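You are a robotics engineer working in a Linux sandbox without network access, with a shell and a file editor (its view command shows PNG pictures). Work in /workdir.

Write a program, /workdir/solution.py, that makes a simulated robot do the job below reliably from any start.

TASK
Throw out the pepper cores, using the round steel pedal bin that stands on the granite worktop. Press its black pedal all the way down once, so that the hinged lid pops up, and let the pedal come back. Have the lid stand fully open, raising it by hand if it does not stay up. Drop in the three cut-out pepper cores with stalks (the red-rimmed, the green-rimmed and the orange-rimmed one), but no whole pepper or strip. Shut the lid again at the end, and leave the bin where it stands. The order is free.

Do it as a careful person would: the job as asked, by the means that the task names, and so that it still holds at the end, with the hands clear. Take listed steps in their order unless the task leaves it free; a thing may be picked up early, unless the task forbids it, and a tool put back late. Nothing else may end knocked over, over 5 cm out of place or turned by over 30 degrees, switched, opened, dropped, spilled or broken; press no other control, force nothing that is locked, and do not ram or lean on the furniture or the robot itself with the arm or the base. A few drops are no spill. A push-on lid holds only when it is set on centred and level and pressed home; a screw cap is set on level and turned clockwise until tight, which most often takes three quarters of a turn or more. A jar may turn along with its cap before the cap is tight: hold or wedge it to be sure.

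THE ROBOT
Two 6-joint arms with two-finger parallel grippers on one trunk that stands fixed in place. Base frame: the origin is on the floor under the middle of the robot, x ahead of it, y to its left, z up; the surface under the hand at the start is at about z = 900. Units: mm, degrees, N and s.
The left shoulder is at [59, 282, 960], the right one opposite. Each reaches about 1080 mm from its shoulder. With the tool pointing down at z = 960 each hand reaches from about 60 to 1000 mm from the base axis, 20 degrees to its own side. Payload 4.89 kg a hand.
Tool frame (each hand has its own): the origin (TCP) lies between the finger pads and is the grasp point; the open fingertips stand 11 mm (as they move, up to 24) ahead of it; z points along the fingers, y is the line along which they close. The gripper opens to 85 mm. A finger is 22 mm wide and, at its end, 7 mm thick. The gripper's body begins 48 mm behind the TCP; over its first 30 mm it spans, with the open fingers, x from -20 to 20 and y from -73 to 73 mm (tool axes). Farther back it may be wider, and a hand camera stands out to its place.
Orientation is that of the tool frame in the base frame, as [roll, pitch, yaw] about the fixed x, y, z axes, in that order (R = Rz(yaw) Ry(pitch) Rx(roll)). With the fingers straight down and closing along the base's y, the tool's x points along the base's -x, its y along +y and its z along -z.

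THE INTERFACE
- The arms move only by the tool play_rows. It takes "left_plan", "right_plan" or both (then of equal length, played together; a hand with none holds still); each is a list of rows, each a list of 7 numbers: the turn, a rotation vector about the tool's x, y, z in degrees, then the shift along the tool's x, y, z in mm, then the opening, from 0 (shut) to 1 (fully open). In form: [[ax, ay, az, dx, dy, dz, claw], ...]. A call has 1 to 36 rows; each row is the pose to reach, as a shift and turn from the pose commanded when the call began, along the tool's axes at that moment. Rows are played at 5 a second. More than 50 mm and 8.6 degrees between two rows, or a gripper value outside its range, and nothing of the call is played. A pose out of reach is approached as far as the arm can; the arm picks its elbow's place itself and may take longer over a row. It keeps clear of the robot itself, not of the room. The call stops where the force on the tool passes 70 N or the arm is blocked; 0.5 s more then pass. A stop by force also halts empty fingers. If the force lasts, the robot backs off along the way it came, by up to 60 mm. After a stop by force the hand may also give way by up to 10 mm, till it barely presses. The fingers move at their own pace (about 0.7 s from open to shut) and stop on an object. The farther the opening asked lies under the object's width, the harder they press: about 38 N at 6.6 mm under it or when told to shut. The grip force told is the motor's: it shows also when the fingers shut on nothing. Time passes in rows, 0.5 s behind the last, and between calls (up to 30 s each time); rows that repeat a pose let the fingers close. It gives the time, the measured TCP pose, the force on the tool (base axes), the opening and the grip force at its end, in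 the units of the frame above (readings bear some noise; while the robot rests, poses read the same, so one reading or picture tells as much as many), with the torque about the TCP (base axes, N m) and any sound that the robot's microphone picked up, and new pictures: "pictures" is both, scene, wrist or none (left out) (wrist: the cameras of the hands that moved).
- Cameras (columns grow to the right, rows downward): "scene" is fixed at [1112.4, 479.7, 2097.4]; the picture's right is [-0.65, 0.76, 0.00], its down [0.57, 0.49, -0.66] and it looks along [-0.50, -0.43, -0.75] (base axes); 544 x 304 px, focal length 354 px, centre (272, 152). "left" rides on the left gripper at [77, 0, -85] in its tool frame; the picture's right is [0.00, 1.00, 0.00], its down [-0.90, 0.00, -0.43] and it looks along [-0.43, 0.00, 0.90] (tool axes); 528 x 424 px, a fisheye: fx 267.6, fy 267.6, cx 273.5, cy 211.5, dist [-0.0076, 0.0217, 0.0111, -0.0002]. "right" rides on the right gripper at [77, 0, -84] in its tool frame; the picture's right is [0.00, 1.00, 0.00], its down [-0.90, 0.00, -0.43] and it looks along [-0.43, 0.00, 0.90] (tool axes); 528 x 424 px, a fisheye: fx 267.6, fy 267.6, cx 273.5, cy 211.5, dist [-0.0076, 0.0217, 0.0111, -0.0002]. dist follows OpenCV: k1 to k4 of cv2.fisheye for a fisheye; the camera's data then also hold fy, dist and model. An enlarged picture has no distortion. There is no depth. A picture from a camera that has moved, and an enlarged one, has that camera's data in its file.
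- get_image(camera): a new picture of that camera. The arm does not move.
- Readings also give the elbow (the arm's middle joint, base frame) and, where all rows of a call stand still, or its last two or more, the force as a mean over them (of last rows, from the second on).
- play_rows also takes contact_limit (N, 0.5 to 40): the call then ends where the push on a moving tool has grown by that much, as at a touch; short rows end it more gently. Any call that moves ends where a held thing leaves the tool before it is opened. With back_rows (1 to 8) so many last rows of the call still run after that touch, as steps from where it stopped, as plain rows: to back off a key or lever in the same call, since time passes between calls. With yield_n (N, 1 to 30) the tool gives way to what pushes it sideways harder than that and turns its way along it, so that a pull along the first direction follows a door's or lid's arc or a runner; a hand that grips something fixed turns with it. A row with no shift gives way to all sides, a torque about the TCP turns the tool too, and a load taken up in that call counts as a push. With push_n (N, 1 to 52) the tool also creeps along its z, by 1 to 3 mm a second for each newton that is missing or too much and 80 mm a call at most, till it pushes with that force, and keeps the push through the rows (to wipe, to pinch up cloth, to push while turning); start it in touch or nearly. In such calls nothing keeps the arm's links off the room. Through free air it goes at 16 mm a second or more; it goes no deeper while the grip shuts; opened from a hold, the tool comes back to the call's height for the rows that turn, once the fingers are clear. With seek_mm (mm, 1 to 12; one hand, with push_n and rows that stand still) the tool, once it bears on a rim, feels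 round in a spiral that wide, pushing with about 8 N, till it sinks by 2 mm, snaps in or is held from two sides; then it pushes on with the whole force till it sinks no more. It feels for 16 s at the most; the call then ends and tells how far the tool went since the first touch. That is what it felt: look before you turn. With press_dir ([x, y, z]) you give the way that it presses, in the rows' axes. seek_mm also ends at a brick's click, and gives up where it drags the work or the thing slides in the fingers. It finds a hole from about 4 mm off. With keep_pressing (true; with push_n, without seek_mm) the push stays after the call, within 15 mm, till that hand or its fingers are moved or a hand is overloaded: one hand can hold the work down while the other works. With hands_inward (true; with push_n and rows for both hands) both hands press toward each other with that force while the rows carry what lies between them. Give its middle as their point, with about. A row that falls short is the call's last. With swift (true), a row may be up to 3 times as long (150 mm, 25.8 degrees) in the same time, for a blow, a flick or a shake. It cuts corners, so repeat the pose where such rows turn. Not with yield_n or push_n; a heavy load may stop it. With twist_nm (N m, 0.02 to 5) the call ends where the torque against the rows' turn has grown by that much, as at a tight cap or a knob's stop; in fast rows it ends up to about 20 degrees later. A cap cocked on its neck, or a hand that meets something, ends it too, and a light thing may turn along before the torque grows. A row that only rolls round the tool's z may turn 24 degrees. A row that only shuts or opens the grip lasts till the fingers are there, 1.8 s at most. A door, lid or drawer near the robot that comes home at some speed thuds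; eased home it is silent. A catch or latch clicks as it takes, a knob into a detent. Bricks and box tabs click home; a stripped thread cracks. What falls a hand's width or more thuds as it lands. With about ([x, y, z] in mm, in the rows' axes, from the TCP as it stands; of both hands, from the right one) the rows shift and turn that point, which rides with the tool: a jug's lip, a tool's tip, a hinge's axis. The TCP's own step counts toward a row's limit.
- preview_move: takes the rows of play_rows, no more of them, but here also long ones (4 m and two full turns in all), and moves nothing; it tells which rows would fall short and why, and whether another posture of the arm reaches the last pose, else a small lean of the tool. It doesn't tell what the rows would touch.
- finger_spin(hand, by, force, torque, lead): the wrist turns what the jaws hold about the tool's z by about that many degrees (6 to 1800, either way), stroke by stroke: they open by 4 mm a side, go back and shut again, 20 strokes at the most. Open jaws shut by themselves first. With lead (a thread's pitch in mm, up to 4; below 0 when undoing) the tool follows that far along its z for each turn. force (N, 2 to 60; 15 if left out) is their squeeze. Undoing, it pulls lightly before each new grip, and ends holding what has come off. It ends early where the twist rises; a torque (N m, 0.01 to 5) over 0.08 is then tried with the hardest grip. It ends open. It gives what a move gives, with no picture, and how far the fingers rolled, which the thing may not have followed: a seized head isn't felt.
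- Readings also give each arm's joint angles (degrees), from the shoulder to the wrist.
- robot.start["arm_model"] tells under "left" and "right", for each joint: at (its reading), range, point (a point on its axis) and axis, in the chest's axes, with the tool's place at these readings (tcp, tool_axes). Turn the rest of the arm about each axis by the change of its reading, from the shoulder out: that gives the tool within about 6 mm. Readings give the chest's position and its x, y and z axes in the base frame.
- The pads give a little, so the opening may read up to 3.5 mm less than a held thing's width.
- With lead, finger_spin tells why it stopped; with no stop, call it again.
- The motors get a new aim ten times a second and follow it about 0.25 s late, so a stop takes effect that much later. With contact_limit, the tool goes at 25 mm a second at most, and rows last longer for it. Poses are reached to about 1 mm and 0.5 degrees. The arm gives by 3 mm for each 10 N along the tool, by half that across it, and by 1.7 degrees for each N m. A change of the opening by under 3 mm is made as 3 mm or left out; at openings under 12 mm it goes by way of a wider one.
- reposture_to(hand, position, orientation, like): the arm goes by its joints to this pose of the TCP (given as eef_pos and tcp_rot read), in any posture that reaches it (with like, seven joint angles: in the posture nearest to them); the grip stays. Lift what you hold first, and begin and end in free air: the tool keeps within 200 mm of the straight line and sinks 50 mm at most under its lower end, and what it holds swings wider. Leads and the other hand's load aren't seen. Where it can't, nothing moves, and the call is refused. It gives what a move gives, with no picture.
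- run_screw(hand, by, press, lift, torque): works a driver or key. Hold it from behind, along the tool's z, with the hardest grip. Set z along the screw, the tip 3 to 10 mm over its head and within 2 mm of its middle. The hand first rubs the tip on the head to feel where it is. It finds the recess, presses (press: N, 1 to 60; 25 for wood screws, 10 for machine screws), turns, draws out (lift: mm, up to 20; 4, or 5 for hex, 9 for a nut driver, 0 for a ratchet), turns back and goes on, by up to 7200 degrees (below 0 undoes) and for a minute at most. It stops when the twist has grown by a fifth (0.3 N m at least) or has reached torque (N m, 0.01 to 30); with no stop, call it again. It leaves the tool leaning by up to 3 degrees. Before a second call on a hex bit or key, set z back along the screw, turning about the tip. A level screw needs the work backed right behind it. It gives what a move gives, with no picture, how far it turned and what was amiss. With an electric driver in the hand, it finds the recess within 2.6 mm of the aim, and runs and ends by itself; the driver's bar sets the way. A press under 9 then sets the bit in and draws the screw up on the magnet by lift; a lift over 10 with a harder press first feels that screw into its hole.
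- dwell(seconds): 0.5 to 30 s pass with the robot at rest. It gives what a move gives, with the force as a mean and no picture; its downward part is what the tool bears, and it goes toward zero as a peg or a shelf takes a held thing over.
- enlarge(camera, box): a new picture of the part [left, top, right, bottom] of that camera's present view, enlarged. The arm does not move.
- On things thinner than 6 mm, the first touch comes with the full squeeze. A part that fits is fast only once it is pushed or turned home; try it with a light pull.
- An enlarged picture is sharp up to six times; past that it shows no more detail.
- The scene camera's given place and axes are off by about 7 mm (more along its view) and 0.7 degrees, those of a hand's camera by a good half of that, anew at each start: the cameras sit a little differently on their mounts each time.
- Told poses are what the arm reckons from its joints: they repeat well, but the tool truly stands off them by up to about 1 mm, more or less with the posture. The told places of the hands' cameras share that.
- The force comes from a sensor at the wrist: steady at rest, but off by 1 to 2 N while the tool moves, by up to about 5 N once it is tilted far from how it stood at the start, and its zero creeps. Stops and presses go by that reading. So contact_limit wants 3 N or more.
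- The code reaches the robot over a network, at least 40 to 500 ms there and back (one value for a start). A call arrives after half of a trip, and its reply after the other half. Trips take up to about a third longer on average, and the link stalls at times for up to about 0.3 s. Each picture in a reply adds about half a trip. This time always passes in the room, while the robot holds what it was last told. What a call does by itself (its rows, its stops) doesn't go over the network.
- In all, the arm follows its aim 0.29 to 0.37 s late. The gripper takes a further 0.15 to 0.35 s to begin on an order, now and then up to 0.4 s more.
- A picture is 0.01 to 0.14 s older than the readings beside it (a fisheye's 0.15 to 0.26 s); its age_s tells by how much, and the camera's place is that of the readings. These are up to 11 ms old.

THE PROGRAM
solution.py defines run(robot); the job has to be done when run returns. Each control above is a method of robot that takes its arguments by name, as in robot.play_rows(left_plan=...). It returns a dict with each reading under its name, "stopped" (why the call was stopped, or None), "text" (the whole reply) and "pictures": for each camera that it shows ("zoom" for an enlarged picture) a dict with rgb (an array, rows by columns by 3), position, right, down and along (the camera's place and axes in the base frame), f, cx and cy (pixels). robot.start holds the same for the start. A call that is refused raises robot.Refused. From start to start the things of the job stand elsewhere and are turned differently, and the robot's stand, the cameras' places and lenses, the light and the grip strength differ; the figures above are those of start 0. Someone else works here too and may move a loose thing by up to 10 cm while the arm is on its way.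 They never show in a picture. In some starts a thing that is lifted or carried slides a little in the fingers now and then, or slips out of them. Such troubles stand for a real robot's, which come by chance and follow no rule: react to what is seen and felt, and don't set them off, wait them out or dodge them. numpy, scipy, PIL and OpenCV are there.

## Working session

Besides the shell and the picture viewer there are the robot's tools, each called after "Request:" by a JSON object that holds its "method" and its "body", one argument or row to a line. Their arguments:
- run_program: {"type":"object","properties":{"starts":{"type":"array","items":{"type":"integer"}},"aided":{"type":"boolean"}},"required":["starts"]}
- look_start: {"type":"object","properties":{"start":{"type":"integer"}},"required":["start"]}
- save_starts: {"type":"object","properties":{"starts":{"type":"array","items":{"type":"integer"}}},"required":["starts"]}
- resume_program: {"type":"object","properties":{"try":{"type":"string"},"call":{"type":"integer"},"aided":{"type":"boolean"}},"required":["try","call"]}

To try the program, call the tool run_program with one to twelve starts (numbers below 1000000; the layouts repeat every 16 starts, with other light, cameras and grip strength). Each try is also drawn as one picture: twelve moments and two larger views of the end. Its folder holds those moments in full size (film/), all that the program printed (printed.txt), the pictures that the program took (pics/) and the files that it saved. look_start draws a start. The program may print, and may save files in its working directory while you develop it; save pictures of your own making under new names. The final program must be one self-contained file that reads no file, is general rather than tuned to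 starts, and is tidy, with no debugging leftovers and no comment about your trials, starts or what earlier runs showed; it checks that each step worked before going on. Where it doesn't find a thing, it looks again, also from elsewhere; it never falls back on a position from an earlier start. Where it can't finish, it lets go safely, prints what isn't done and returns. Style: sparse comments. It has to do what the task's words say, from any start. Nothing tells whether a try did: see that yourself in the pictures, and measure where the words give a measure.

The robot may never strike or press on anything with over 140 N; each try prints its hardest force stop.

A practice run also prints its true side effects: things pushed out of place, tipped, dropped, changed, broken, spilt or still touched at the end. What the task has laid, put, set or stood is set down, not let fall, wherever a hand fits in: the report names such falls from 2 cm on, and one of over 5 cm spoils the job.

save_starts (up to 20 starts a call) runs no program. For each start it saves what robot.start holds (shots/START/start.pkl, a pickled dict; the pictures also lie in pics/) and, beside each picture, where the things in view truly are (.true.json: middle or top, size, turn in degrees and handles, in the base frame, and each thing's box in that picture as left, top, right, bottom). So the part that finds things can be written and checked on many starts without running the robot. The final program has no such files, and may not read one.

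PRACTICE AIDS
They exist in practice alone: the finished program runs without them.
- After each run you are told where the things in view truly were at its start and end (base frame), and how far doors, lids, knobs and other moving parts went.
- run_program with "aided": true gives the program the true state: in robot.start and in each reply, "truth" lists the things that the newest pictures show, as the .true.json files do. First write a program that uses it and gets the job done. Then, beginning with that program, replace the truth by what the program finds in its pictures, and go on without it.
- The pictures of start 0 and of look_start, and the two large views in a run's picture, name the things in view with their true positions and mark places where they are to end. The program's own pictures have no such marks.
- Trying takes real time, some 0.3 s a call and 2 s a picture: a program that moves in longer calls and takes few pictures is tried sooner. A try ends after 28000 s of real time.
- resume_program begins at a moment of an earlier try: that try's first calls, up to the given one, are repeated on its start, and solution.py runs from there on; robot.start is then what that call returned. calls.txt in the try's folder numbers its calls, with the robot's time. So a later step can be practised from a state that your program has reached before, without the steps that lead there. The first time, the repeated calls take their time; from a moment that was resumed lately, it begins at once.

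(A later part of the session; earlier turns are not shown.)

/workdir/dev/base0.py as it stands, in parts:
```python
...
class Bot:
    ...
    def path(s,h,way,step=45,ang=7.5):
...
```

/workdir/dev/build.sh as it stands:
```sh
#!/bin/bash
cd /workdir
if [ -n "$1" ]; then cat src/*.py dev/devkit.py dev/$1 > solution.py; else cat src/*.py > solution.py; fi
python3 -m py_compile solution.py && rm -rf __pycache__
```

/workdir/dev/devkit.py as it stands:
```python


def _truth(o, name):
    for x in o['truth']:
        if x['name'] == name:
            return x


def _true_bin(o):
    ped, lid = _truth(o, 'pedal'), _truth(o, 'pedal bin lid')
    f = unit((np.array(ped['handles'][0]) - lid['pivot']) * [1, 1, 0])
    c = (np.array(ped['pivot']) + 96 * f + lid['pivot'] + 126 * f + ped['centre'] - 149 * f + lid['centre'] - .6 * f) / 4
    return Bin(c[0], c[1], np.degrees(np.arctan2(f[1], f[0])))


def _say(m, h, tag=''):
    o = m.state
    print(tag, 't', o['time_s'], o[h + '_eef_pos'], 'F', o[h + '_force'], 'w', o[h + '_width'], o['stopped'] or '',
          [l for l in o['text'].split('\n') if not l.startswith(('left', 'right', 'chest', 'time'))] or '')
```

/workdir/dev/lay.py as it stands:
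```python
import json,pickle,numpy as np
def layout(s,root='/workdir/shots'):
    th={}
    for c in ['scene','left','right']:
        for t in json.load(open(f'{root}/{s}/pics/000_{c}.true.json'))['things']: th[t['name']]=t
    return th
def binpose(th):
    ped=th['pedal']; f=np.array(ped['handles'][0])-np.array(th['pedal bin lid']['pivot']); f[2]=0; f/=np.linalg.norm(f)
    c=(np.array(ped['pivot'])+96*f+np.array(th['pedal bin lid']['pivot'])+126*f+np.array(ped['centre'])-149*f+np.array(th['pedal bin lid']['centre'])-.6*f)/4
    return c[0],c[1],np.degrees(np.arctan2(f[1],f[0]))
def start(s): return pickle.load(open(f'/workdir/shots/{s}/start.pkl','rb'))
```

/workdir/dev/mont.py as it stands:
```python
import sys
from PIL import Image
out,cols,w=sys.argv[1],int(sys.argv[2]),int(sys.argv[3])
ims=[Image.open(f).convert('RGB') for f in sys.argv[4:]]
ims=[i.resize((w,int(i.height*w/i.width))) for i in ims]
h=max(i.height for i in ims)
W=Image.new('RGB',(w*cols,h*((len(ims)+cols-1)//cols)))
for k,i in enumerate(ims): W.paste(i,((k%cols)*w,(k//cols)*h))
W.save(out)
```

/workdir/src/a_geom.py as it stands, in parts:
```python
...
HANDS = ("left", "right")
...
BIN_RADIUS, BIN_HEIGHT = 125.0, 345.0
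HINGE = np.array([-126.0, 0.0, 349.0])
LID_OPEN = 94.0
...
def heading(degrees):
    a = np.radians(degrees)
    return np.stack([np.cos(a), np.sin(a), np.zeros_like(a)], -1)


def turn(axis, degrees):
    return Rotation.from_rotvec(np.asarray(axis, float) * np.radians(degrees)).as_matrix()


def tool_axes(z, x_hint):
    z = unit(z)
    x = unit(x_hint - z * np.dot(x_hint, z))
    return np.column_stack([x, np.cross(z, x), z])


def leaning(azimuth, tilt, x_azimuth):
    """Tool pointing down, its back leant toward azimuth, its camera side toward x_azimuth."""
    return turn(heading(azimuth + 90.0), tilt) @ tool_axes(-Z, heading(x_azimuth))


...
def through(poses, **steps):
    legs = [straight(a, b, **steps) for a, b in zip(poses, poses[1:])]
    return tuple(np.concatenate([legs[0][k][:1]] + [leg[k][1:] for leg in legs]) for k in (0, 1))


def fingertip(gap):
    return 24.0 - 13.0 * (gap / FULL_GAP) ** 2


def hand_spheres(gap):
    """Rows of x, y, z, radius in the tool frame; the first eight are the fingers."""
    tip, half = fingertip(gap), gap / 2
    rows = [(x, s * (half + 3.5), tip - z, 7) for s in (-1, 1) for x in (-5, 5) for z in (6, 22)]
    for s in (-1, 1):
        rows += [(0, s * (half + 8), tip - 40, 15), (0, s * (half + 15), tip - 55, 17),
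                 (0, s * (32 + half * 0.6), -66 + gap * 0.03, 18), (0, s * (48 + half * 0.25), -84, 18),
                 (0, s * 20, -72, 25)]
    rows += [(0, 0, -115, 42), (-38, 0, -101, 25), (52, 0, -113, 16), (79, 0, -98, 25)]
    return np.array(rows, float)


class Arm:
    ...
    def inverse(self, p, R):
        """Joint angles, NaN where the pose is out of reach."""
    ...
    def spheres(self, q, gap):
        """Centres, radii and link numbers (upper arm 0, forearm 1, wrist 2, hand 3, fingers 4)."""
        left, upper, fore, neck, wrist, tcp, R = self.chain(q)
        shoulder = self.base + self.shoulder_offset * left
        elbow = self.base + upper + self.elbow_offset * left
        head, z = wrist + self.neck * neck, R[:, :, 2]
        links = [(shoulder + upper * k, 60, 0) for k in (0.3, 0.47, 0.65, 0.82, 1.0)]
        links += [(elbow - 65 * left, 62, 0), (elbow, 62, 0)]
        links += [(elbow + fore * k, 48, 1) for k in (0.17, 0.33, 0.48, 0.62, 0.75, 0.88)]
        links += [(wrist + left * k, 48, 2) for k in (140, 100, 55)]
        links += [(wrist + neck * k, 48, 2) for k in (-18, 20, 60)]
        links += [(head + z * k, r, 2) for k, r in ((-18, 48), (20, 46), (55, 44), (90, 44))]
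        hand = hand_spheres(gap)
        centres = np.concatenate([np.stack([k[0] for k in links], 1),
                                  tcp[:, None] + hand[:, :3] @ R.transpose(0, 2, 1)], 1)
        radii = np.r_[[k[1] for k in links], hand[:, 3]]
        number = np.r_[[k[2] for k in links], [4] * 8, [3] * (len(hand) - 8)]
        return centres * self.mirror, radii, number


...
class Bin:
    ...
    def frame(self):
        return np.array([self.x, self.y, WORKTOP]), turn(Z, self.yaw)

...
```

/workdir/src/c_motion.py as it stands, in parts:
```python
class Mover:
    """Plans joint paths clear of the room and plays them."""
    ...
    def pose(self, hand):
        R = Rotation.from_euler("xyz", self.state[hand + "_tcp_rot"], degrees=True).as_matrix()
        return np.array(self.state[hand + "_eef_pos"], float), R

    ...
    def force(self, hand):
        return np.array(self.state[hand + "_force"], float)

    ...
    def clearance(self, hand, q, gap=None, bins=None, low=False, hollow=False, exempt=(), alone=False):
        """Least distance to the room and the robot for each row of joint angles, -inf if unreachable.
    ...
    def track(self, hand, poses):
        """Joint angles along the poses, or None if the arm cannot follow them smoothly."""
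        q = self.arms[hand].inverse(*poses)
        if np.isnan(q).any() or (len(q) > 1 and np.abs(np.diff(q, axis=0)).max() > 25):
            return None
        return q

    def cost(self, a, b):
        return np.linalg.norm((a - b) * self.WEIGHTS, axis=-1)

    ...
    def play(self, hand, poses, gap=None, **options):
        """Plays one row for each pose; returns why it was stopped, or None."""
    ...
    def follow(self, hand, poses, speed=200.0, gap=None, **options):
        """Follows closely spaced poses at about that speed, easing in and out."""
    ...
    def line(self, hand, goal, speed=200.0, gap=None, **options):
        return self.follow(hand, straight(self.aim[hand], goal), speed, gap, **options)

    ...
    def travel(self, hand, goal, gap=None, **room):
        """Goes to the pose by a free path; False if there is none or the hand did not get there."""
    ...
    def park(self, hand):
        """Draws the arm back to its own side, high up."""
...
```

View /tmp/m.png

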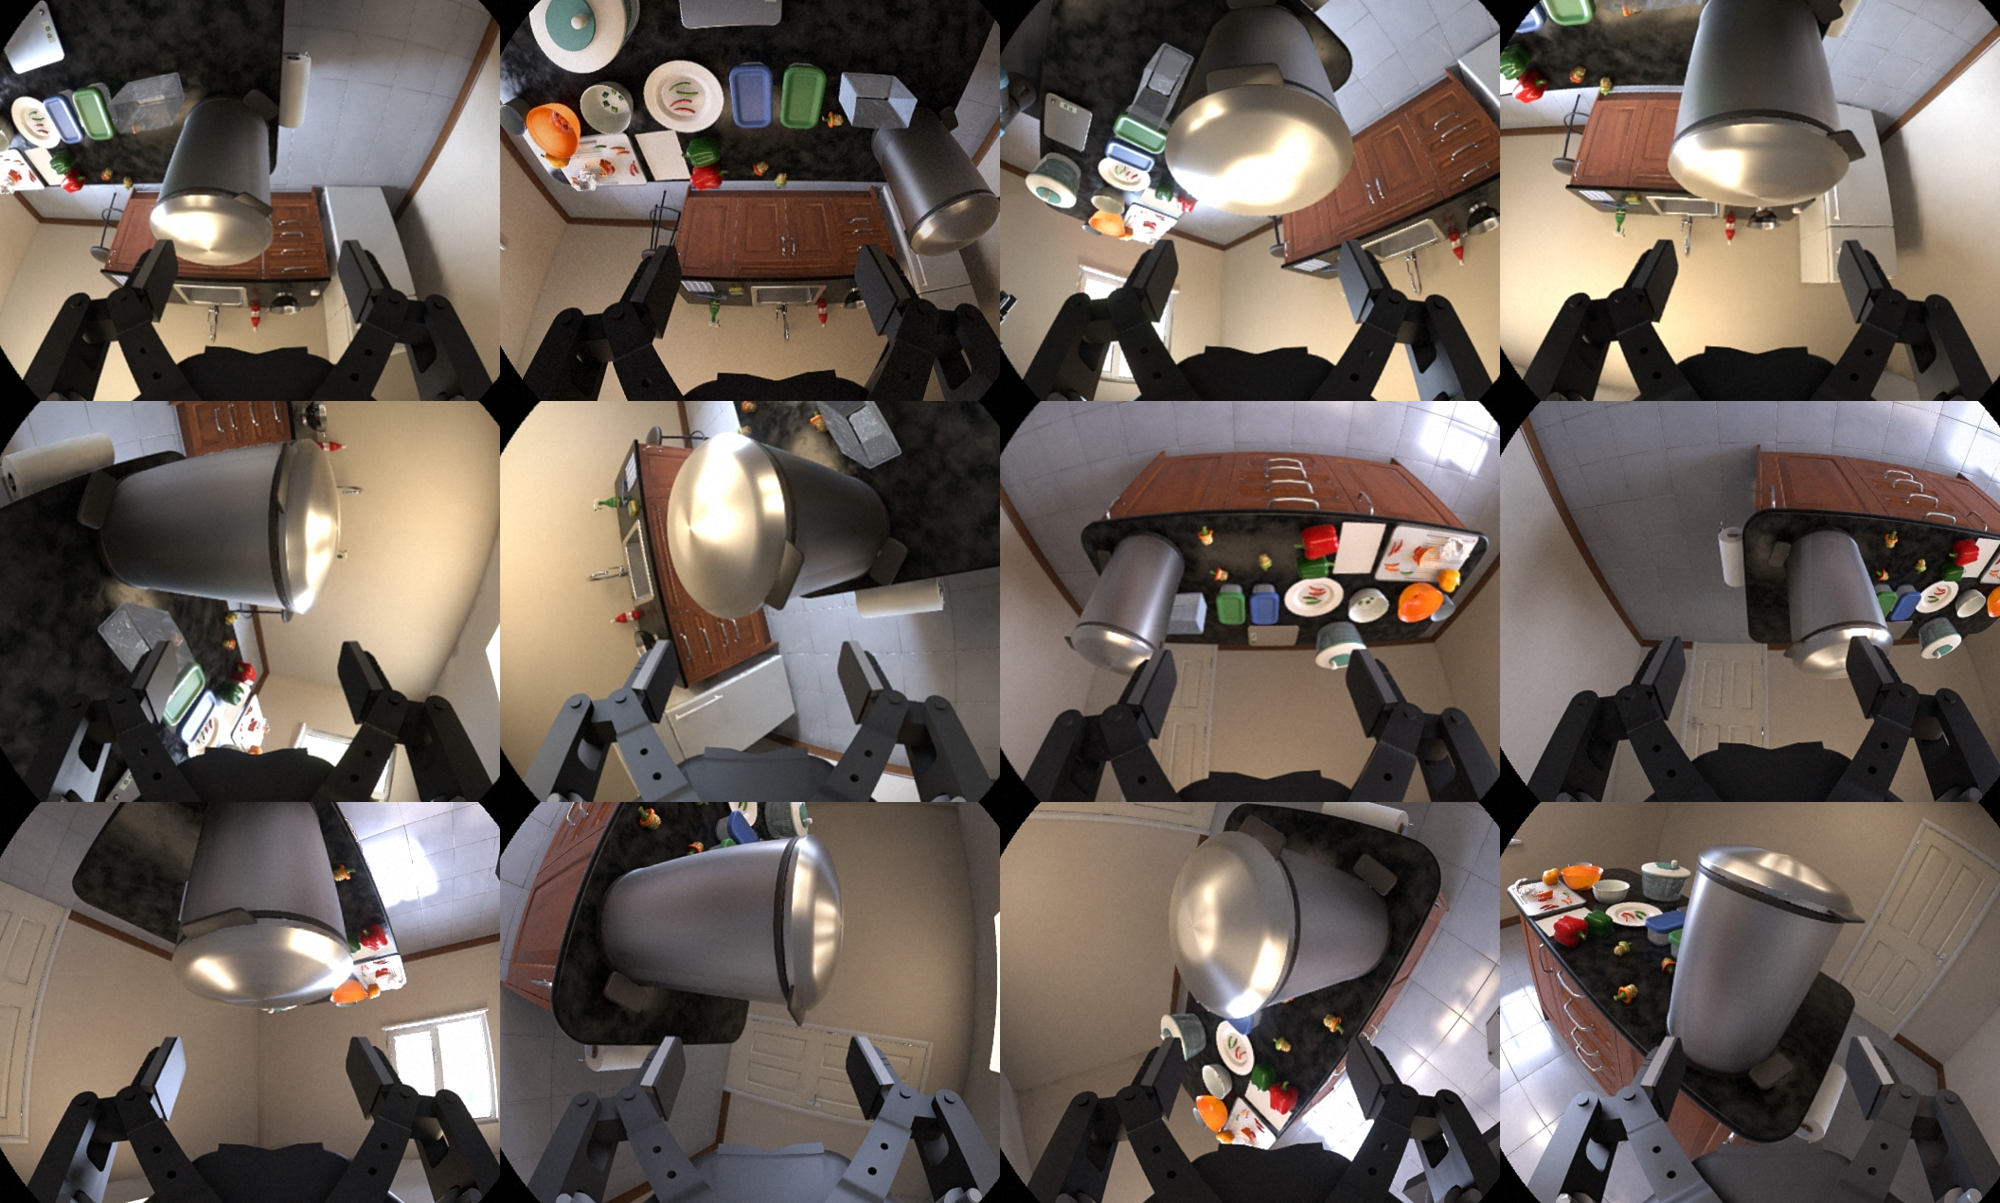

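```bash
cd /workdir && cat > src/d_lid.py <<'E'


def lid_surface():
    """Points on the lid's edge zone and its tab, in the lid's frame."""
    r, a = (v.ravel() for v in np.meshgrid(np.arange(65.0, 126, 4), np.arange(-140.0, 141, 2)))
    ring = heading(a) * r[:, None] - [HINGE[0], 0, 0]
    tab = np.array(list(product(np.arange(246.0, 275, 4), np.arange(-35.0, 36, 5), (-1, 5))))
    return np.vstack([ring - 2 * Z, ring + np.outer(32 - 22 * (r / BIN_RADIUS) ** 2, Z), tab])


LID_SURFACE = lid_surface()
TAB_DEPTH, RIM_DEPTH, FORK_PLAY = 17.0, 28.0, 18.0


def fork(flip, around, slant, dive, roll, depth):
    """Pose in the lid's frame and gap at which the open jaws straddle the lid's edge.

    around: place on the edge, from the tab; slant: the tool's angle off the radius within the lid's
    plane; dive: its angle out of that plane; depth: how far the edge lies behind the fingertips.
    """
    edge = heading(around) * np.interp(abs(around), (10, 30), (148, BIN_RADIUS)) - [HINGE[0], 0, 0] + 2 * Z
    inward = -heading(around + slant)
    R = tool_axes(inward * np.cos(np.radians(dive)) + Z * np.sin(np.radians(dive)), flip * np.cross(Z, inward))
    R = R @ turn(Z, roll)
    x, y, z = ((LID_SURFACE - edge) @ R).T
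    y = y[(abs(x) < 13) & (z < depth + 2)]
    gap = np.ptp(y) + FORK_PLAY
    return edge + R @ [0, (y.min() + y.max()) / 2, depth - fingertip(gap)], R, gap


def tab_fork(flip, slant):
    """The fork round the tab of the shut lid, just clear of the bin's wall."""
    a = np.radians(slant)
    R = tool_axes(-heading(slant), flip * np.cross(Z, -heading(slant)))
    gap = 34.0
    mouth = np.array([BIN_RADIUS - HINGE[0] + 6 + 11 * abs(np.sin(a)), -8 * np.sin(a), 4.0])
    return mouth - R[:, 2] * fingertip(gap), R, gap


def blend(a, b, s):
    twist = Rotation.from_matrix(a[1].T @ b[1]).as_rotvec()
    return a[0] + s * (b[0] - a[0]), a[1] @ Rotation.from_rotvec(twist * s).as_matrix(), a[2] + s * (b[2] - a[2])


@dataclass
class LidPlan:
    """Fork poses in the lid's frame, one for each lid angle."""
    hand: str
    angles: np.ndarray
    forks: list

    @classmethod
    def between(cls, hand, flip, first_slant, last):
        start = tab_fork(flip, first_slant)
        first = np.array([0, 0.6 * first_slant, 0, 0])
        angles = np.linspace(0, LID_OPEN, 32)
        forks = []
        for angle in angles:
            sliding, diving = np.clip((angle - np.array([18, 30])) / [66, 64], 0, 1)
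            shape = first + (last - first) * [sliding, sliding, diving, diving]
            forks.append(blend(start, fork(flip, *shape, RIM_DEPTH), np.clip((angle - 9) / 18, 0, 1)))
        return cls(hand, angles, forks)

    def at(self, bin_, k, back=0.0, angle=None):
        p, R = replace(bin_, lid=self.angles[k] if angle is None else angle).lid_frame
        q, Q, _ = self.forks[k]
        return p + R @ (q - back * Q[:, 2]), R @ Q

    def poses(self, bin_):
        return tuple(np.array(v) for v in zip(*(self.at(bin_, k) for k in range(len(self.angles)))))

    @property
    def gaps(self):
        return np.array([f[2] for f in self.forks])


def ease(mover, hand, q):
    """How comfortably the arm stands: degrees to its nearest limit, up to a cap."""
    arm = mover.arms[hand]
    room = np.minimum(q - arm.low, arm.high - q)
    return np.nan_to_num(np.min(room * [1, 1, 0.8, 1, 1, 2], -1).clip(max=25), nan=-np.inf)


def lid_plans(mover, bin_):
    """Yields ways to swing the lid, the easiest first."""
    def stands(hand, shape, angle):
        lidded = replace(bin_, lid=angle)
        p, R = lidded.lid_frame
        place, axes = p + np.array([f[0] for f in shape]) @ R.T, R @ np.array([f[1] for f in shape])
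        q, behind = (mover.arms[hand].inverse(place - back * axes[:, :, 2], axes) for back in (0, 70))
        clear = mover.clearance(hand, q, 50, [lidded], exempt=(4,), alone=True) > 0
        clear &= mover.clearance(hand, behind, 50, [lidded], alone=True) > 12
        return q, np.where(clear, np.minimum(ease(mover, hand, q), ease(mover, hand, behind) + 5), -np.inf)

    slants = np.arange(-75.0, 76, 15)
    lasts = np.array(list(product((0, -45, 45, -70, 70, -95, 95), (0, -20, 20, -40, 40), (-20, 0, 15, 30, 45),
                                  (0, -20, 20))), float)
    effort = np.abs(lasts) @ [0.02, 0.08, 0.2, 0.12]
    options = []
    for flip in (1, -1):
        shut, opened = [tab_fork(flip, s) for s in slants], [fork(flip, *last, RIM_DEPTH) for last in lasts]
        fits = np.array([f[2] <= 72 for f in opened])
        for hand in HANDS:
            q0, ease0 = stands(hand, shut, 0.0)
            q1, ease1 = stands(hand, opened, LID_OPEN)
            score = np.minimum(ease0[:, None], ease1) - effort - 0.05 * mover.cost(q0[:, None], q1)
            score -= 0.04 * abs(slants[:, None] - lasts[:, 0] - lasts[:, 1])
            options += [(score[i, j], hand, flip, slants[i], lasts[j])
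                        for i, j in zip(*np.nonzero((ease0[:, None] > 3) & (ease1 > 3) & fits))]
    for _, *option in sorted(options, key=lambda o: -o[0])[:150]:
        plan = LidPlan.between(*option)
        q = mover.track(plan.hand, plan.poses(bin_))
        if q is None or ease(mover, plan.hand, q).min() < 3 or plan.gaps.max() > 76:
            continue
        if all(mover.clearance(plan.hand, q[k], plan.gaps[k], [replace(bin_, lid=plan.angles[k])],
                               exempt=exempt, alone=True)[0] > least
               for k in range(0, len(q), 2) for exempt, least in (((4,), -3), ((3, 4), 20))):
            plan.info = option, _
            yield plan
E
python3 - <<'E'
import re
p='/workdir/src/a_geom.py'; s=open(p).read()
s=s.replace('''    """Rows of x, y, z, radius in the tool frame; the first eight are the fingers."""''','''    """Rows of x, y, z, radius in the tool frame; the first ten are the fingers."""''')
s=s.replace('''    for s in (-1, 1):
        rows += [(0, s * (half + 8), tip - 40, 15), (0, s * (half + 15), tip - 55, 17),
                 (0, s * (32 + half * 0.6), -66 + gap * 0.03, 18), (0, s * (48 + half * 0.25), -84, 18),
                 (0, s * 20, -72, 25)]''','''    rows += [(0, s * (half + 8), tip - 40, 15) for s in (-1, 1)]
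    for s in (-1, 1):
        rows += [(0, s * (half + 15), tip - 55, 17), (0, s * (32 + half * 0.6), -66 + gap * 0.03, 18),
                 (0, s * (48 + half * 0.25), -84, 18), (0, s * 20, -72, 25)]''')
s=s.replace("[4] * 8, [3] * (len(hand) - 8)","[4] * 10, [3] * (len(hand) - 10)")
open(p,'w').write(s)
E
cat > dev/off.py <<'E'
import sys,glob,types,time; sys.path[:0]=['/workdir/dev']
from lay import *; from util import *
exec(''.join(open(f).read() for f in sorted(glob.glob('/workdir/src/*.py'))))
np.set_printoptions(precision=1,suppress=True,linewidth=200)
def fake(s): return types.SimpleNamespace(start=start(s))
E
cat > /tmp/a.py <<'E'
exec(open('/workdir/dev/off.py').read())
for s in range(16):
    m=Mover(fake(s)); b=Bin(*binpose(layout(s))); t=time.time()
    p=next(lid_plans(m,b),None)
    print(s,f'{b.x:.0f} {b.y:.0f} {b.yaw:.0f} {time.time()-t:.1f}s',p and (p.info,p.gaps[[0,10,20,31]],m.track(p.hand,p.poses(b))[-1]))
rng=np.random.default_rng(0); bad=0
for k in range(40):
    b=Bin(rng.uniform(550,840),rng.uniform(-400,400),rng.uniform(75,285))
    if next(lid_plans(m,b),None) is None: print('none',b)
E
python3 /tmp/a.py 2>&1 | sed 's/np.float64//g; s/array//g'
```

```text
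0 716 186 137 0.2s ((['right', -1, (75.0), ([70.,  0.,  0.,  0.])], (20.67996500331017)), ([34. , 32.7, 38.8, 38.8]), ([ 12.5,  20.2,  62.9, 149.1,  56.8,  -9.5]))
1 747 -266 178 0.2s ((['right', 1, (0.0), ([ 70., -20.,  45.,   0.])], (5.468595759072079)), ([34. , 32.7, 42.1, 61.7]), ([-18.8,  28. ,  43.8, 116.1,  44.7, 116.1]))
2 779 190 -179 0.2s ((['left', 1, (-30.0), ([-95.,  40.,  45.,   0.])], (6.321837206228593)), ([34. , 35.3, 42.5, 65.3]), ([-13. ,  31.7,  48.6, 130.2,  44.9, -54.3]))
3 828 -76 109 0.3s ((['right', 1, (75.0), ([ 70.,   0.,   0., -20.])], (17.988141638512584)), ([34. , 32.7, 41. , 48.4]), ([ -5. ,   8.2,  78.1, 154.4,  66.1, 155. ]))
4 823 -86 -106 0.2s ((['right', 1, (-75.0), ([-95.,   0.,  15.,   0.])], (16.666301859433492)), ([34. , 35.3, 39.2, 39.1]), ([ 36.7,  40. ,  55.5, 190.2, 126.9,  -8. ]))
5 794 -213 122 0.2s ((['right', 1, (75.0), ([45., 20.,  0.,  0.])], (18.665995831808743)), ([34. , 31.4, 38.8, 39.8]), ([-22.3,  15.4,  57.6, 123.2,  41.2, 152.3]))
6 618 -232 146 0.2s ((['right', 1, (30.0), ([45.,  0., 15.,  0.])], (15.26264606987164)), ([34. , 32.7, 38.2, 39.1]), ([-23.7,   7.5,  51.3,  84.1,  50.7, 117.4]))
7 730 -264 154 0.2s ((['right', 1, (30.0), ([ 70., -20.,  30.,   0.])], (11.142372605040734)), ([34. , 34. , 39.2, 48.8]), ([-22.9,  16.2,  55.8, 112. ,  50.4, 124. ]))
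8 754 213 -152 0.2s ((['left', 1, (-60.0), ([-70.,   0.,  30.,   0.])], (14.350485845317278)), ([34. , 32.7, 39.5, 46.8]), ([-20.7,  16.5,  67.7, 144.2,  41.4, -30.1]))
9 602 -200 -155 0.2s ((['left', 1, (-75.0), ([-70.,   0.,   0.,   0.])], (19.040222473557805)), ([34. , 32.7, 38.8, 38.8]), ([ 11.7,  18.6,  64. , 140.3,  39.6, -21.8]))
10 711 -109 -131 0.2s ((['left', 1, (-75.0), ([-70.,   0.,   0.,   0.])], (20.457116456211054)), ([34. , 32.7, 38.8, 38.8]), ([  6.6,  11.1,  74.7, 151.7,  56.7,  -9.6]))
11 613 -5 -117 0.3s ((['left', -1, (-75.0), ([-70.,   0.,   0.,  20.])], (17.176867190714237)), ([34. , 32.7, 41. , 48.4]), ([  0.3, -14.2,  99.2, 152.6,  63.3, 153.7]))
12 605 -186 173 0.2s ((['left', 1, (-60.0), ([-70.,   0.,  30.,   0.])], (12.680248005830533)), ([34. , 32.7, 39.5, 46.8]), ([ 15.5,  33.1,  43.5, 137.7,  42.9, -28.8]))
13 722 -131 123 0.2s ((['right', 1, (75.0), ([45., 20.,  0.,  0.])], (18.588467749224122)), ([34. , 31.4, 38.8, 39.8]), ([-16.6,   5.2,  70.4, 128.6,  44.5, 156.2]))
14 555 -392 87 0.2s ((['right', 1, (75.0), ([ 45., -20.,   0.,   0.])], (13.750221439394553)), ([34. , 32.7, 38.8, 39.8]), ([-47.4, -11.2,  57.5,  62.1,  70. , 139. ]))
15 717 278 -170 0.2s ((['left', 1, (0.0), ([-45.,   0.,  45.,   0.])], (8.37271757155829)), ([34. , 31.4, 41.2, 58.3]), ([-17.4,  22. ,  44.6, 114.3,  54.5, -60.4]))
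none Bin(x=818.9529393011223, y=374.3409519397171, yaw=78.08832404272755, lid=0.0)
```

```bash
cd /workdir && cat > dev/x2.py <<'E'


def run(robot):
    m = Mover(robot)
    b = _true_bin(robot.start)
    for h in HANDS:
        p, R = m.pose(h)
        s = m.arms[h].side
        m.follow(h, through([(p, R), (p + [-40, 0, 90], R), (np.array([400, s * 282, 1470.]), leaning(180, 25, 180))]))
    m.bin = b
    plan = next(lid_plans(m, b))
    h = plan.hand
    m.park(HANDS[h == 'left'])
    print(m.travel(h, plan.at(b, 0, 70), gap=plan.gaps[0]))
    robot.get_image(camera=h)
    m.line(h, plan.at(b, 0), 60)
    P, R = plan.poses(b)
    def st(tag):
        o = robot.get_image(camera='scene')
        t = _truth(o, 'pedal bin lid')
        print(tag, m.force(h), m.state['stopped'] or '', t['now'], t['pivot'], _truth(o, 'pedal')['now'], [l for l in m.state['text'].split('\n') if 'heard' in l])
    st('in')
    ks = [0, 4, 8, 14, 22, 28, 31]
    for i, j in zip(ks, ks[1:]):
        m.follow(h, (P[i:j + 1], R[i:j + 1]), 100, plan.gaps[i:j + 1])
        st(round(plan.angles[j]))
    robot.get_image(camera=h)
    m.line(h, plan.at(b, 31, 70), 60)
    st('out')
    robot.get_image(camera=h)
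    m.line(h, plan.at(b, 31), 60)
    st('in')
    P, R, G = P[::-1], R[::-1], plan.gaps[::-1]
    ks = [0, 4, 20, 31]
    for i, j in zip(ks, ks[1:]):
        m.follow(h, (P[i:j + 1], R[i:j + 1]), 100, G[i:j + 1])
        st(round(plan.angles[31 - j]))
    m.line(h, plan.at(b, 0, 70), 60)
    st('out')
E
dev/build.sh x2.py
```

```text
(no output)
```

Request:
{"method": "run_program", "body": {
  "starts": [2,10],
  "aided": true
}}

```text
start 2: the program ran to its end; ended at 49 s after 33 calls; force stops 0; side effects: none; picture: runs/006_start2/film.png
truly, at the start (base frame, mm): pedal middle [630.0, 188.0, 939.0], turned to -0.0 degrees (shut 0.0, open 6.0); pedal bin lid middle [779.0, 190.0, 1263.0], turned to -0.0 degrees (shut 0.0, open 94.0); red pepper core middle [770.0, -154.0, 917.0], turned 36.0 degrees; green pepper core middle [907.0, -207.0, 918.0], turned -56.0 degrees; orange pepper core middle [765.0, 6.0, 917.0], turned 0.0 degrees; lid middle [585.0, -205.0, 959.0], turned -178.0 degrees; food box middle [585.0, -205.0, 930.0], turned -178.0 degrees; freezer bag middle [565.0, 100.0, 957.0]; lid middle [585.0, -85.0, 959.0], turned 178.0 degrees; green pepper strip middle [589.0, -378.0, 911.0], turned -98.0 degrees; green pepper strip middle [564.0, -396.0, 911.0], turned 104.0 degrees; dinner plate middle [600.0, -390.0, 910.0], turned 90.0 degrees; red pepper strip middle [615.0, -402.0, 911.0], turned 99.0 degrees; red pepper strip middle [640.0, -394.0, 912.0], turned 78.0 degrees; spinner crank middle [330.0, -543.0, 1051.0], turned to 0.0 degrees (shut 0.0, open 360.0); kitchen scale middle [330.0, -250.0, 909.0], turned -180.0 degrees
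truly, at the end (base frame, mm): pedal middle [630.0, 190.0, 939.0], turned to -0.0 degrees (shut 0.0, open 6.0); pedal bin lid middle [779.0, 191.0, 1263.0], turned to -0.0 degrees (shut 0.0, open 94.0); red pepper core middle [770.0, -154.0, 917.0], turned 36.0 degrees; green pepper core middle [907.0, -207.0, 918.0], turned -56.0 degrees; orange pepper core middle [765.0, 6.0, 917.0], turned 0.0 degrees; freezer bag middle [565.0, 100.0, 957.0]; pedal bin middle [780.0, 191.0, 1072.0], turned -90.0 degrees; spinner crank middle [330.0, -543.0, 1051.0], turned to 0.0 degrees (shut 0.0, open 360.0); salad spinner lid middle [330.0, -550.0, 1030.0], turned 90.0 degrees; lid middle [585.0, -85.0, 959.0], turned 178.0 degrees
truly, parts that move: pedal turns from 0 (shut) to 6 (open) degrees: -0 at the start, -0 to -0 on the way, -0 at the end; pedal bin lid turns from 0 (shut) to 94 (open) degrees: -0 at the start, -0 to 89 on the way, -0 at the end; spinner crank turns from 0 (shut) to 360 (open) degrees: 0 at the start, 0 to 0 on the way, 0 at the end
True
in [-1.3 -4.1 -1.8]  -0.0 [905.0, 192.0, 1249.0] -0.0 []
12 [-0.4 -3.6 -3.4]  8.9 [905.0, 192.0, 1249.0] -0.0 []
24 [-3.5 -3.3 -1.6]  21.6 [905.0, 191.0, 1249.0] -0.0 []
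42 [-1.9 -2.9 -3.3]  40.2 [905.0, 191.0, 1249.0] -0.0 []
67 [-2.3 -3.2 -2.2]  62.9 [905.0, 191.0, 1249.0] -0.0 []
85 [-1.1 -2.9 -1.9]  80.8 [905.0, 191.0, 1249.0] -0.0 []
94 [-1.2 -2.4 -2.2]  88.6 [905.0, 191.0, 1249.0] -0.0 []
out [-0.2 -3.  -2.4]  88.6 [905.0, 191.0, 1249.0] -0.0 []
in [-0.8 -2.1 -1.7]  89.0 [905.0, 191.0, 1249.0] -0.0 []
82 [-0.1 -2.2 -2.8]  88.1 [905.0, 191.0, 1249.0] -0.0 []
33 [-0.6 -3.  -2.9]  30.9 [905.0, 191.0, 1249.0] -0.0 []
0 [-1.2 -4.3 -1.4]  -0.0 [905.0, 191.0, 1249.0] -0.0 ['heard: thud']
out [-1.  -4.4 -2.1]  -0.0 [905.0, 191.0, 1249.0] -0.0 []

start 10: the program ran to its end; ended at 59 s after 33 calls; force stops 0; side effects: none; picture: runs/006_start10/film.png
truly, at the start (base frame, mm): pedal middle [614.0, -221.0, 939.0], turned to -0.0 degrees (shut 0.0, open 6.0); pedal bin lid middle [711.0, -109.0, 1263.0], turned to -0.0 degrees (shut 0.0, open 94.0); red pepper core middle [856.0, 206.0, 917.0], turned -129.0 degrees; green pepper core middle [886.0, 94.0, 918.0], turned 139.0 degrees; orange pepper core middle [920.0, 267.0, 917.0], turned -53.0 degrees; pedal bin middle [712.0, -108.0, 1072.0], turned -41.0 degrees
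truly, at the end (base frame, mm): pedal middle [613.0, -221.0, 939.0], turned to -0.0 degrees (shut 0.0, open 6.0); pedal bin lid middle [711.0, -109.0, 1263.0], turned to -0.0 degrees (shut 0.0, open 94.0); red pepper core middle [856.0, 206.0, 917.0], turned -129.0 degrees; green pepper core middle [886.0, 94.0, 918.0], turned 139.0 degrees; orange pepper core middle [920.0, 267.0, 917.0], turned -53.0 degrees; pedal bin middle [712.0, -108.0, 1072.0], turned -41.0 degrees
truly, parts that move: pedal turns from 0 (shut) to 6 (open) degrees: -0 at the start, -0 to -0 on the way, -0 at the end; pedal bin lid turns from 0 (shut) to 94 (open) degrees: -0 at the start, -0 to 91.2 on the way, -0 at the end
True
in [ 0.3  0.5 -0.2]  -0.0 [794.0, -14.0, 1249.0] -0.0 []
12 [ 0.1  0.4 -2.3]  9.0 [794.0, -14.0, 1249.0] -0.0 []
24 [-0.6 -3.5 -1.4]  22.1 [794.0, -14.0, 1249.0] -0.0 []
42 [ 1.2 -0.4 -2. ]  40.2 [794.0, -14.0, 1249.0] -0.0 []
67 [-0.1 -0.5 -0.2]  64.3 [794.0, -14.0, 1249.0] -0.0 []
85 [1. 0. 1.]  82.0 [794.0, -14.0, 1249.0] -0.0 []
94 [0.3 0.9 1.4]  91.2 [794.0, -14.0, 1249.0] -0.0 []
out [1.4 0.2 1. ]  91.2 [794.0, -14.0, 1249.0] -0.0 []
in [1.2 0.9 2. ]  91.2 [794.0, -14.0, 1249.0] -0.0 []
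82 [1.6 0.2 1. ]  82.2 [794.0, -14.0, 1249.0] -0.0 []
33 [ 0.6  0.1 -1.8]  31.0 [794.0, -14.0, 1249.0] -0.0 []
0 [1.8 0.4 0. ]  -0.0 [794.0, -14.0, 1249.0] -0.0 ['heard: thud']
out [ 1.7 -0.2  0.6]  -0.0 [794.0, -14.0, 1249.0] -0.0 []
```

```bash
cd /workdir/runs; python3 /workdir/dev/mont.py /tmp/m.png 4 500 $(ls 006_start2/pics/*left.png | grep -v 000_) 006_start2/film/06*  $(ls 006_start10/pics/*left.png | grep -v 000_) 006_start10/film/07*
```

```text
(no output)
```

View /tmp/m.png

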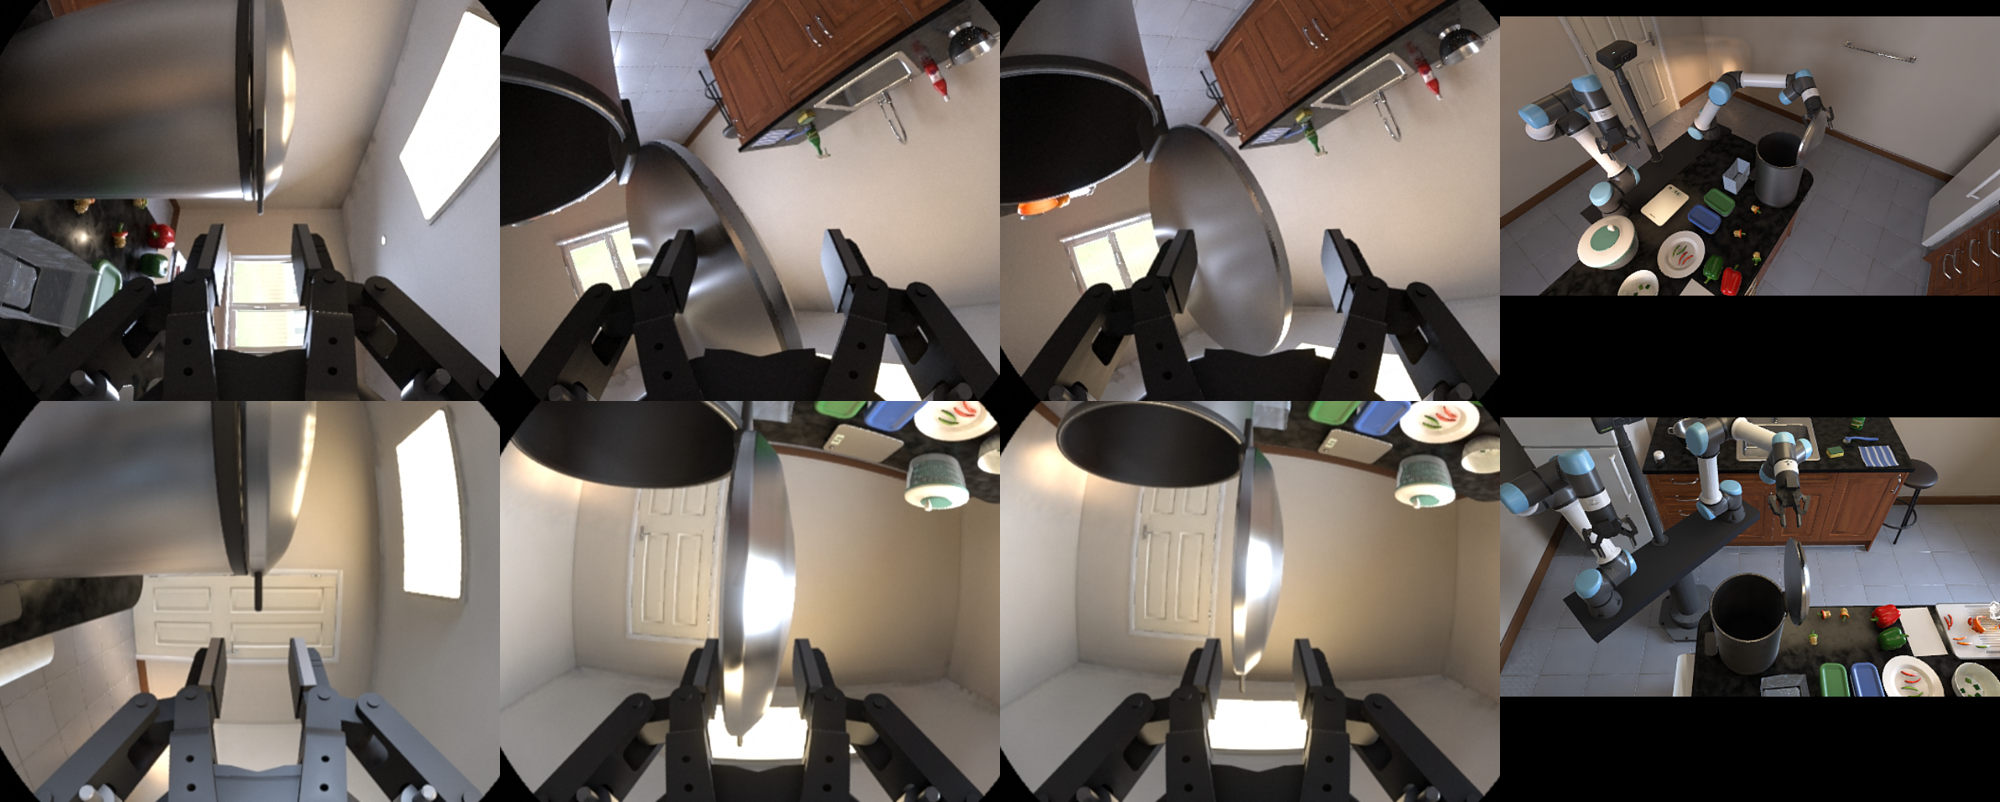

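```bash
cd /workdir && python3 - <<'E'
s=open('dev/x2.py').read()
a=s.index("    ks = [0, 4, 8, 14")
s=s[:a]+'''    m.follow(h, (P, R), 100, plan.gaps)
    st('top')
    for a in range(95, 106):
        p, Q = plan.at(b, 31, 0, a)
        m.play(h, (np.array([p] * 4), np.array([Q] * 4)))
        print(m.state[h + '_mean force'] if h + '_mean force' in m.state else '', end=' ')
        st(a)
    m.line(h, plan.at(b, 31, 0, 95), 30)
    st('back')
    P, R, G = P[::-1], R[::-1], plan.gaps[::-1]
    m.follow(h, (P[:30], R[:30]), 100, G[:30])
    st('low')
    m.follow(h, (P[29:], R[29:]), 20, G[29:])
    st('shut')
    m.line(h, plan.at(b, 0, 70), 60)
    st('out')
'''
open('dev/x3.py','w').write(s)
E
dev/build.sh x3.py
```

```text
(no output)
```

Request:
{"method": "run_program", "body": {
  "starts": [2,10],
  "aided": true
}}

```text
start 2: the program ran to its end; ended at 58 s after 39 calls; force stops 0; side effects: none; picture: runs/007_start2/film.png
truly, at the start (base frame, mm): pedal middle [630.0, 188.0, 939.0], turned to -0.0 degrees (shut 0.0, open 6.0); pedal bin lid middle [779.0, 190.0, 1263.0], turned to -0.0 degrees (shut 0.0, open 94.0); red pepper core middle [770.0, -154.0, 917.0], turned 36.0 degrees; green pepper core middle [907.0, -207.0, 918.0], turned -56.0 degrees; orange pepper core middle [765.0, 6.0, 917.0], turned 0.0 degrees; lid middle [585.0, -205.0, 959.0], turned -178.0 degrees; food box middle [585.0, -205.0, 930.0], turned -178.0 degrees; freezer bag middle [565.0, 100.0, 957.0]; lid middle [585.0, -85.0, 959.0], turned 178.0 degrees; green pepper strip middle [589.0, -378.0, 911.0], turned -98.0 degrees; green pepper strip middle [564.0, -396.0, 911.0], turned 104.0 degrees; dinner plate middle [600.0, -390.0,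 910.0], turned 90.0 degrees; red pepper strip middle [615.0, -402.0, 911.0], turned 99.0 degrees; red pepper strip middle [640.0, -394.0, 912.0], turned 78.0 degrees; spinner crank middle [330.0, -543.0, 1051.0], turned to 0.0 degrees (shut 0.0, open 360.0); kitchen scale middle [330.0, -250.0, 909.0], turned -180.0 degrees
truly, at the end (base frame, mm): pedal middle [632.0, 206.0, 939.0], turned to -0.0 degrees (shut 0.0, open 6.0); pedal bin lid middle [781.0, 198.0, 1263.0], turned to -0.0 degrees (shut 0.0, open 94.0); red pepper core middle [770.0, -154.0, 917.0], turned 36.0 degrees; green pepper core middle [907.0, -207.0, 918.0], turned -56.0 degrees; orange pepper core middle [765.0, 6.0, 917.0], turned 0.0 degrees; freezer bag middle [565.0, 100.0, 957.0]; pedal bin middle [782.0, 197.0, 1072.0], turned -93.0 degrees; spinner crank middle [330.0, -543.0, 1051.0], turned to 0.0 degrees (shut 0.0, open 360.0); lid middle [585.0, -85.0, 959.0], turned 178.0 degrees; salad spinner lid middle [330.0, -550.0, 1030.0], turned 90.0 degrees
truly, parts that move: pedal turns from 0 (shut) to 6 (open) degrees: -0 at the start, -0 to -0 on the way, -0 at the end; pedal bin lid turns from 0 (shut) to 94 (open) degrees: -0 at the start, -0 to 94 on the way, -0 at the end; spinner crank turns from 0 (shut) to 360 (open) degrees: 0 at the start, 0 to 0 on the way, 0 at the end
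True
in [-1.1 -4.1 -1.7]  -0.0 [905.0, 192.0, 1249.0] -0.0 []
top [-1.  -2.5 -2.3]  88.4 [905.0, 191.0, 1249.0] -0.0 []
[-1.0, -2.49, -2.29] 95 [-1.2 -2.4 -2.2]  89.3 [905.0, 191.0, 1249.0] -0.0 []
[-0.71, -2.69, -1.98] 96 [-0.8 -2.5 -2.1]  91.1 [905.0, 191.0, 1249.0] -0.0 []
[-0.72, -2.59, -2.14] 97 [-0.7 -2.6 -2. ]  93.6 [905.0, 191.0, 1249.0] -0.0 []
[-0.57, -2.72, -2.11] 98 [-0.5 -2.7 -2.1]  94.0 [905.0, 191.0, 1249.0] -0.0 []
[-0.81, -2.44, -2.08] 99 [-0.7 -2.3 -2.2]  94.0 [905.0, 191.0, 1249.0] -0.0 []
[-4.43, -2.79, -2.93] 100 [-4.6 -2.8 -2.9]  94.0 [905.0, 191.0, 1249.0] -0.0 []
[-6.84, -2.6, -2.55] 101 [-6.8 -2.4 -2.8]  94.0 [905.0, 191.0, 1249.0] -0.0 []
[-6.15, -2.24, -2.1] 102 [-5.9 -2.5 -2. ]  94.0 [906.0, 191.0, 1249.0] -0.0 []
[-6.94, -2.66, -1.7] 103 [-6.7 -2.1 -1.5]  94.0 [906.0, 191.0, 1249.0] -0.0 []
[-6.32, -1.89, -0.74] 104 [-5.8 -1.8 -0.5]  94.0 [906.0, 191.0, 1249.0] -0.0 []
[-6.72, -3.09, -0.81] 105 [-6.3 -3.1 -0.9]  94.0 [906.0, 191.0, 1249.0] -0.0 []
back [-0.5 -2.7 -2.2]  94.0 [906.0, 191.0, 1249.0] -0.0 []
low [-1.  -4.1 -2.7]  2.8 [907.0, 190.0, 1249.0] -0.0 []
shut [-1.3 -4.4 -1.9]  -0.0 [907.0, 190.0, 1249.0] -0.0 []
out [-0.6 -4.7 -1.7]  -0.0 [907.0, 190.0, 1249.0] -0.0 []

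start 10: the program ran to its end; ended at 67 s after 39 calls; force stops 0; side effects: none; picture: runs/007_start10/film.png
truly, at the start (base frame, mm): pedal middle [614.0, -221.0, 939.0], turned to -0.0 degrees (shut 0.0, open 6.0); pedal bin lid middle [711.0, -109.0, 1263.0], turned to -0.0 degrees (shut 0.0, open 94.0); red pepper core middle [856.0, 206.0, 917.0], turned -129.0 degrees; green pepper core middle [886.0, 94.0, 918.0], turned 139.0 degrees; orange pepper core middle [920.0, 267.0, 917.0], turned -53.0 degrees; pedal bin middle [712.0, -108.0, 1072.0], turned -41.0 degrees
truly, at the end (base frame, mm): pedal middle [563.0, -166.0, 939.0], turned to -0.0 degrees (shut 0.0, open 6.0); pedal bin lid middle [688.0, -85.0, 1263.0], turned to -0.0 degrees (shut 0.0, open 94.0); red pepper core middle [856.0, 206.0, 917.0], turned -129.0 degrees; green pepper core middle [886.0, 94.0, 918.0], turned 139.0 degrees; orange pepper core middle [920.0, 267.0, 917.0], turned -53.0 degrees; pedal bin middle [689.0, -85.0, 1072.0], turned -57.0 degrees
truly, parts that move: pedal turns from 0 (shut) to 6 (open) degrees: -0 at the start, -0 to -0 on the way, -0 at the end; pedal bin lid turns from 0 (shut) to 94 (open) degrees: -0 at the start, -0 to 94 on the way, -0 at the end
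True
in [ 0.5  0.4 -0.2]  -0.0 [794.0, -14.0, 1249.0] -0.0 []
top [1.3 0.4 0.3]  90.7 [794.0, -15.0, 1249.0] -0.0 []
[0.67, 0.35, 0.66] 95 [0.5 0.5 0.5]  91.2 [794.0, -15.0, 1249.0] -0.0 []
[1.05, 0.33, 1.18] 96 [1.3 0.2 1.4]  94.0 [794.0, -15.0, 1249.0] -0.0 []
[1.22, 1.2, 1.07] 97 [1.2 1.2 1. ]  94.0 [794.0, -15.0, 1249.0] -0.0 []
[-0.73, -1.25, 0.48] 98 [-0.9 -1.4  0.2]  94.0 [794.0, -15.0, 1249.0] -0.0 []
[-1.77, -4.2, 2.22] 99 [-1.7 -3.7  2.5]  94.0 [793.0, -15.0, 1249.0] -0.0 []
[-2.11, -4.06, 3.16] 100 [-2.  -4.1  3.2]  94.0 [793.0, -16.0, 1249.0] -0.0 []
[-2.77, -3.5, 3.43] 101 [-2.8 -3.4  3.3]  94.0 [793.0, -16.0, 1249.0] -0.0 []
[-1.97, -3.45, 3.16] 102 [-2.  -3.4  3.2]  94.0 [793.0, -16.0, 1249.0] -0.0 []
[-2.38, -3.37, 2.64] 103 [-2.3 -2.7  1.8]  94.0 [793.0, -17.0, 1249.0] -0.0 []
[-2.27, -3.53, 2.15] 104 [-2.3 -3.6  2.2]  94.0 [794.0, -17.0, 1249.0] -0.0 []
[-2.44, -4.28, 2.46] 105 [-2.3 -4.5  2.5]  94.0 [793.0, -17.0, 1249.0] -0.0 []
back [1.1 1.6 1.2]  88.5 [793.0, -17.0, 1249.0] -0.0 []
low [ 0.2 -1.4  2.7]  -0.0 [794.0, -17.0, 1249.0] -0.0 ['heard: thud']
shut [-1.5  0.2  1.5]  -0.0 [794.0, -17.0, 1249.0] -0.0 []
out [ 0.8 -0.5  0.4]  -0.0 [794.0, -17.0, 1249.0] -0.0 []
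```

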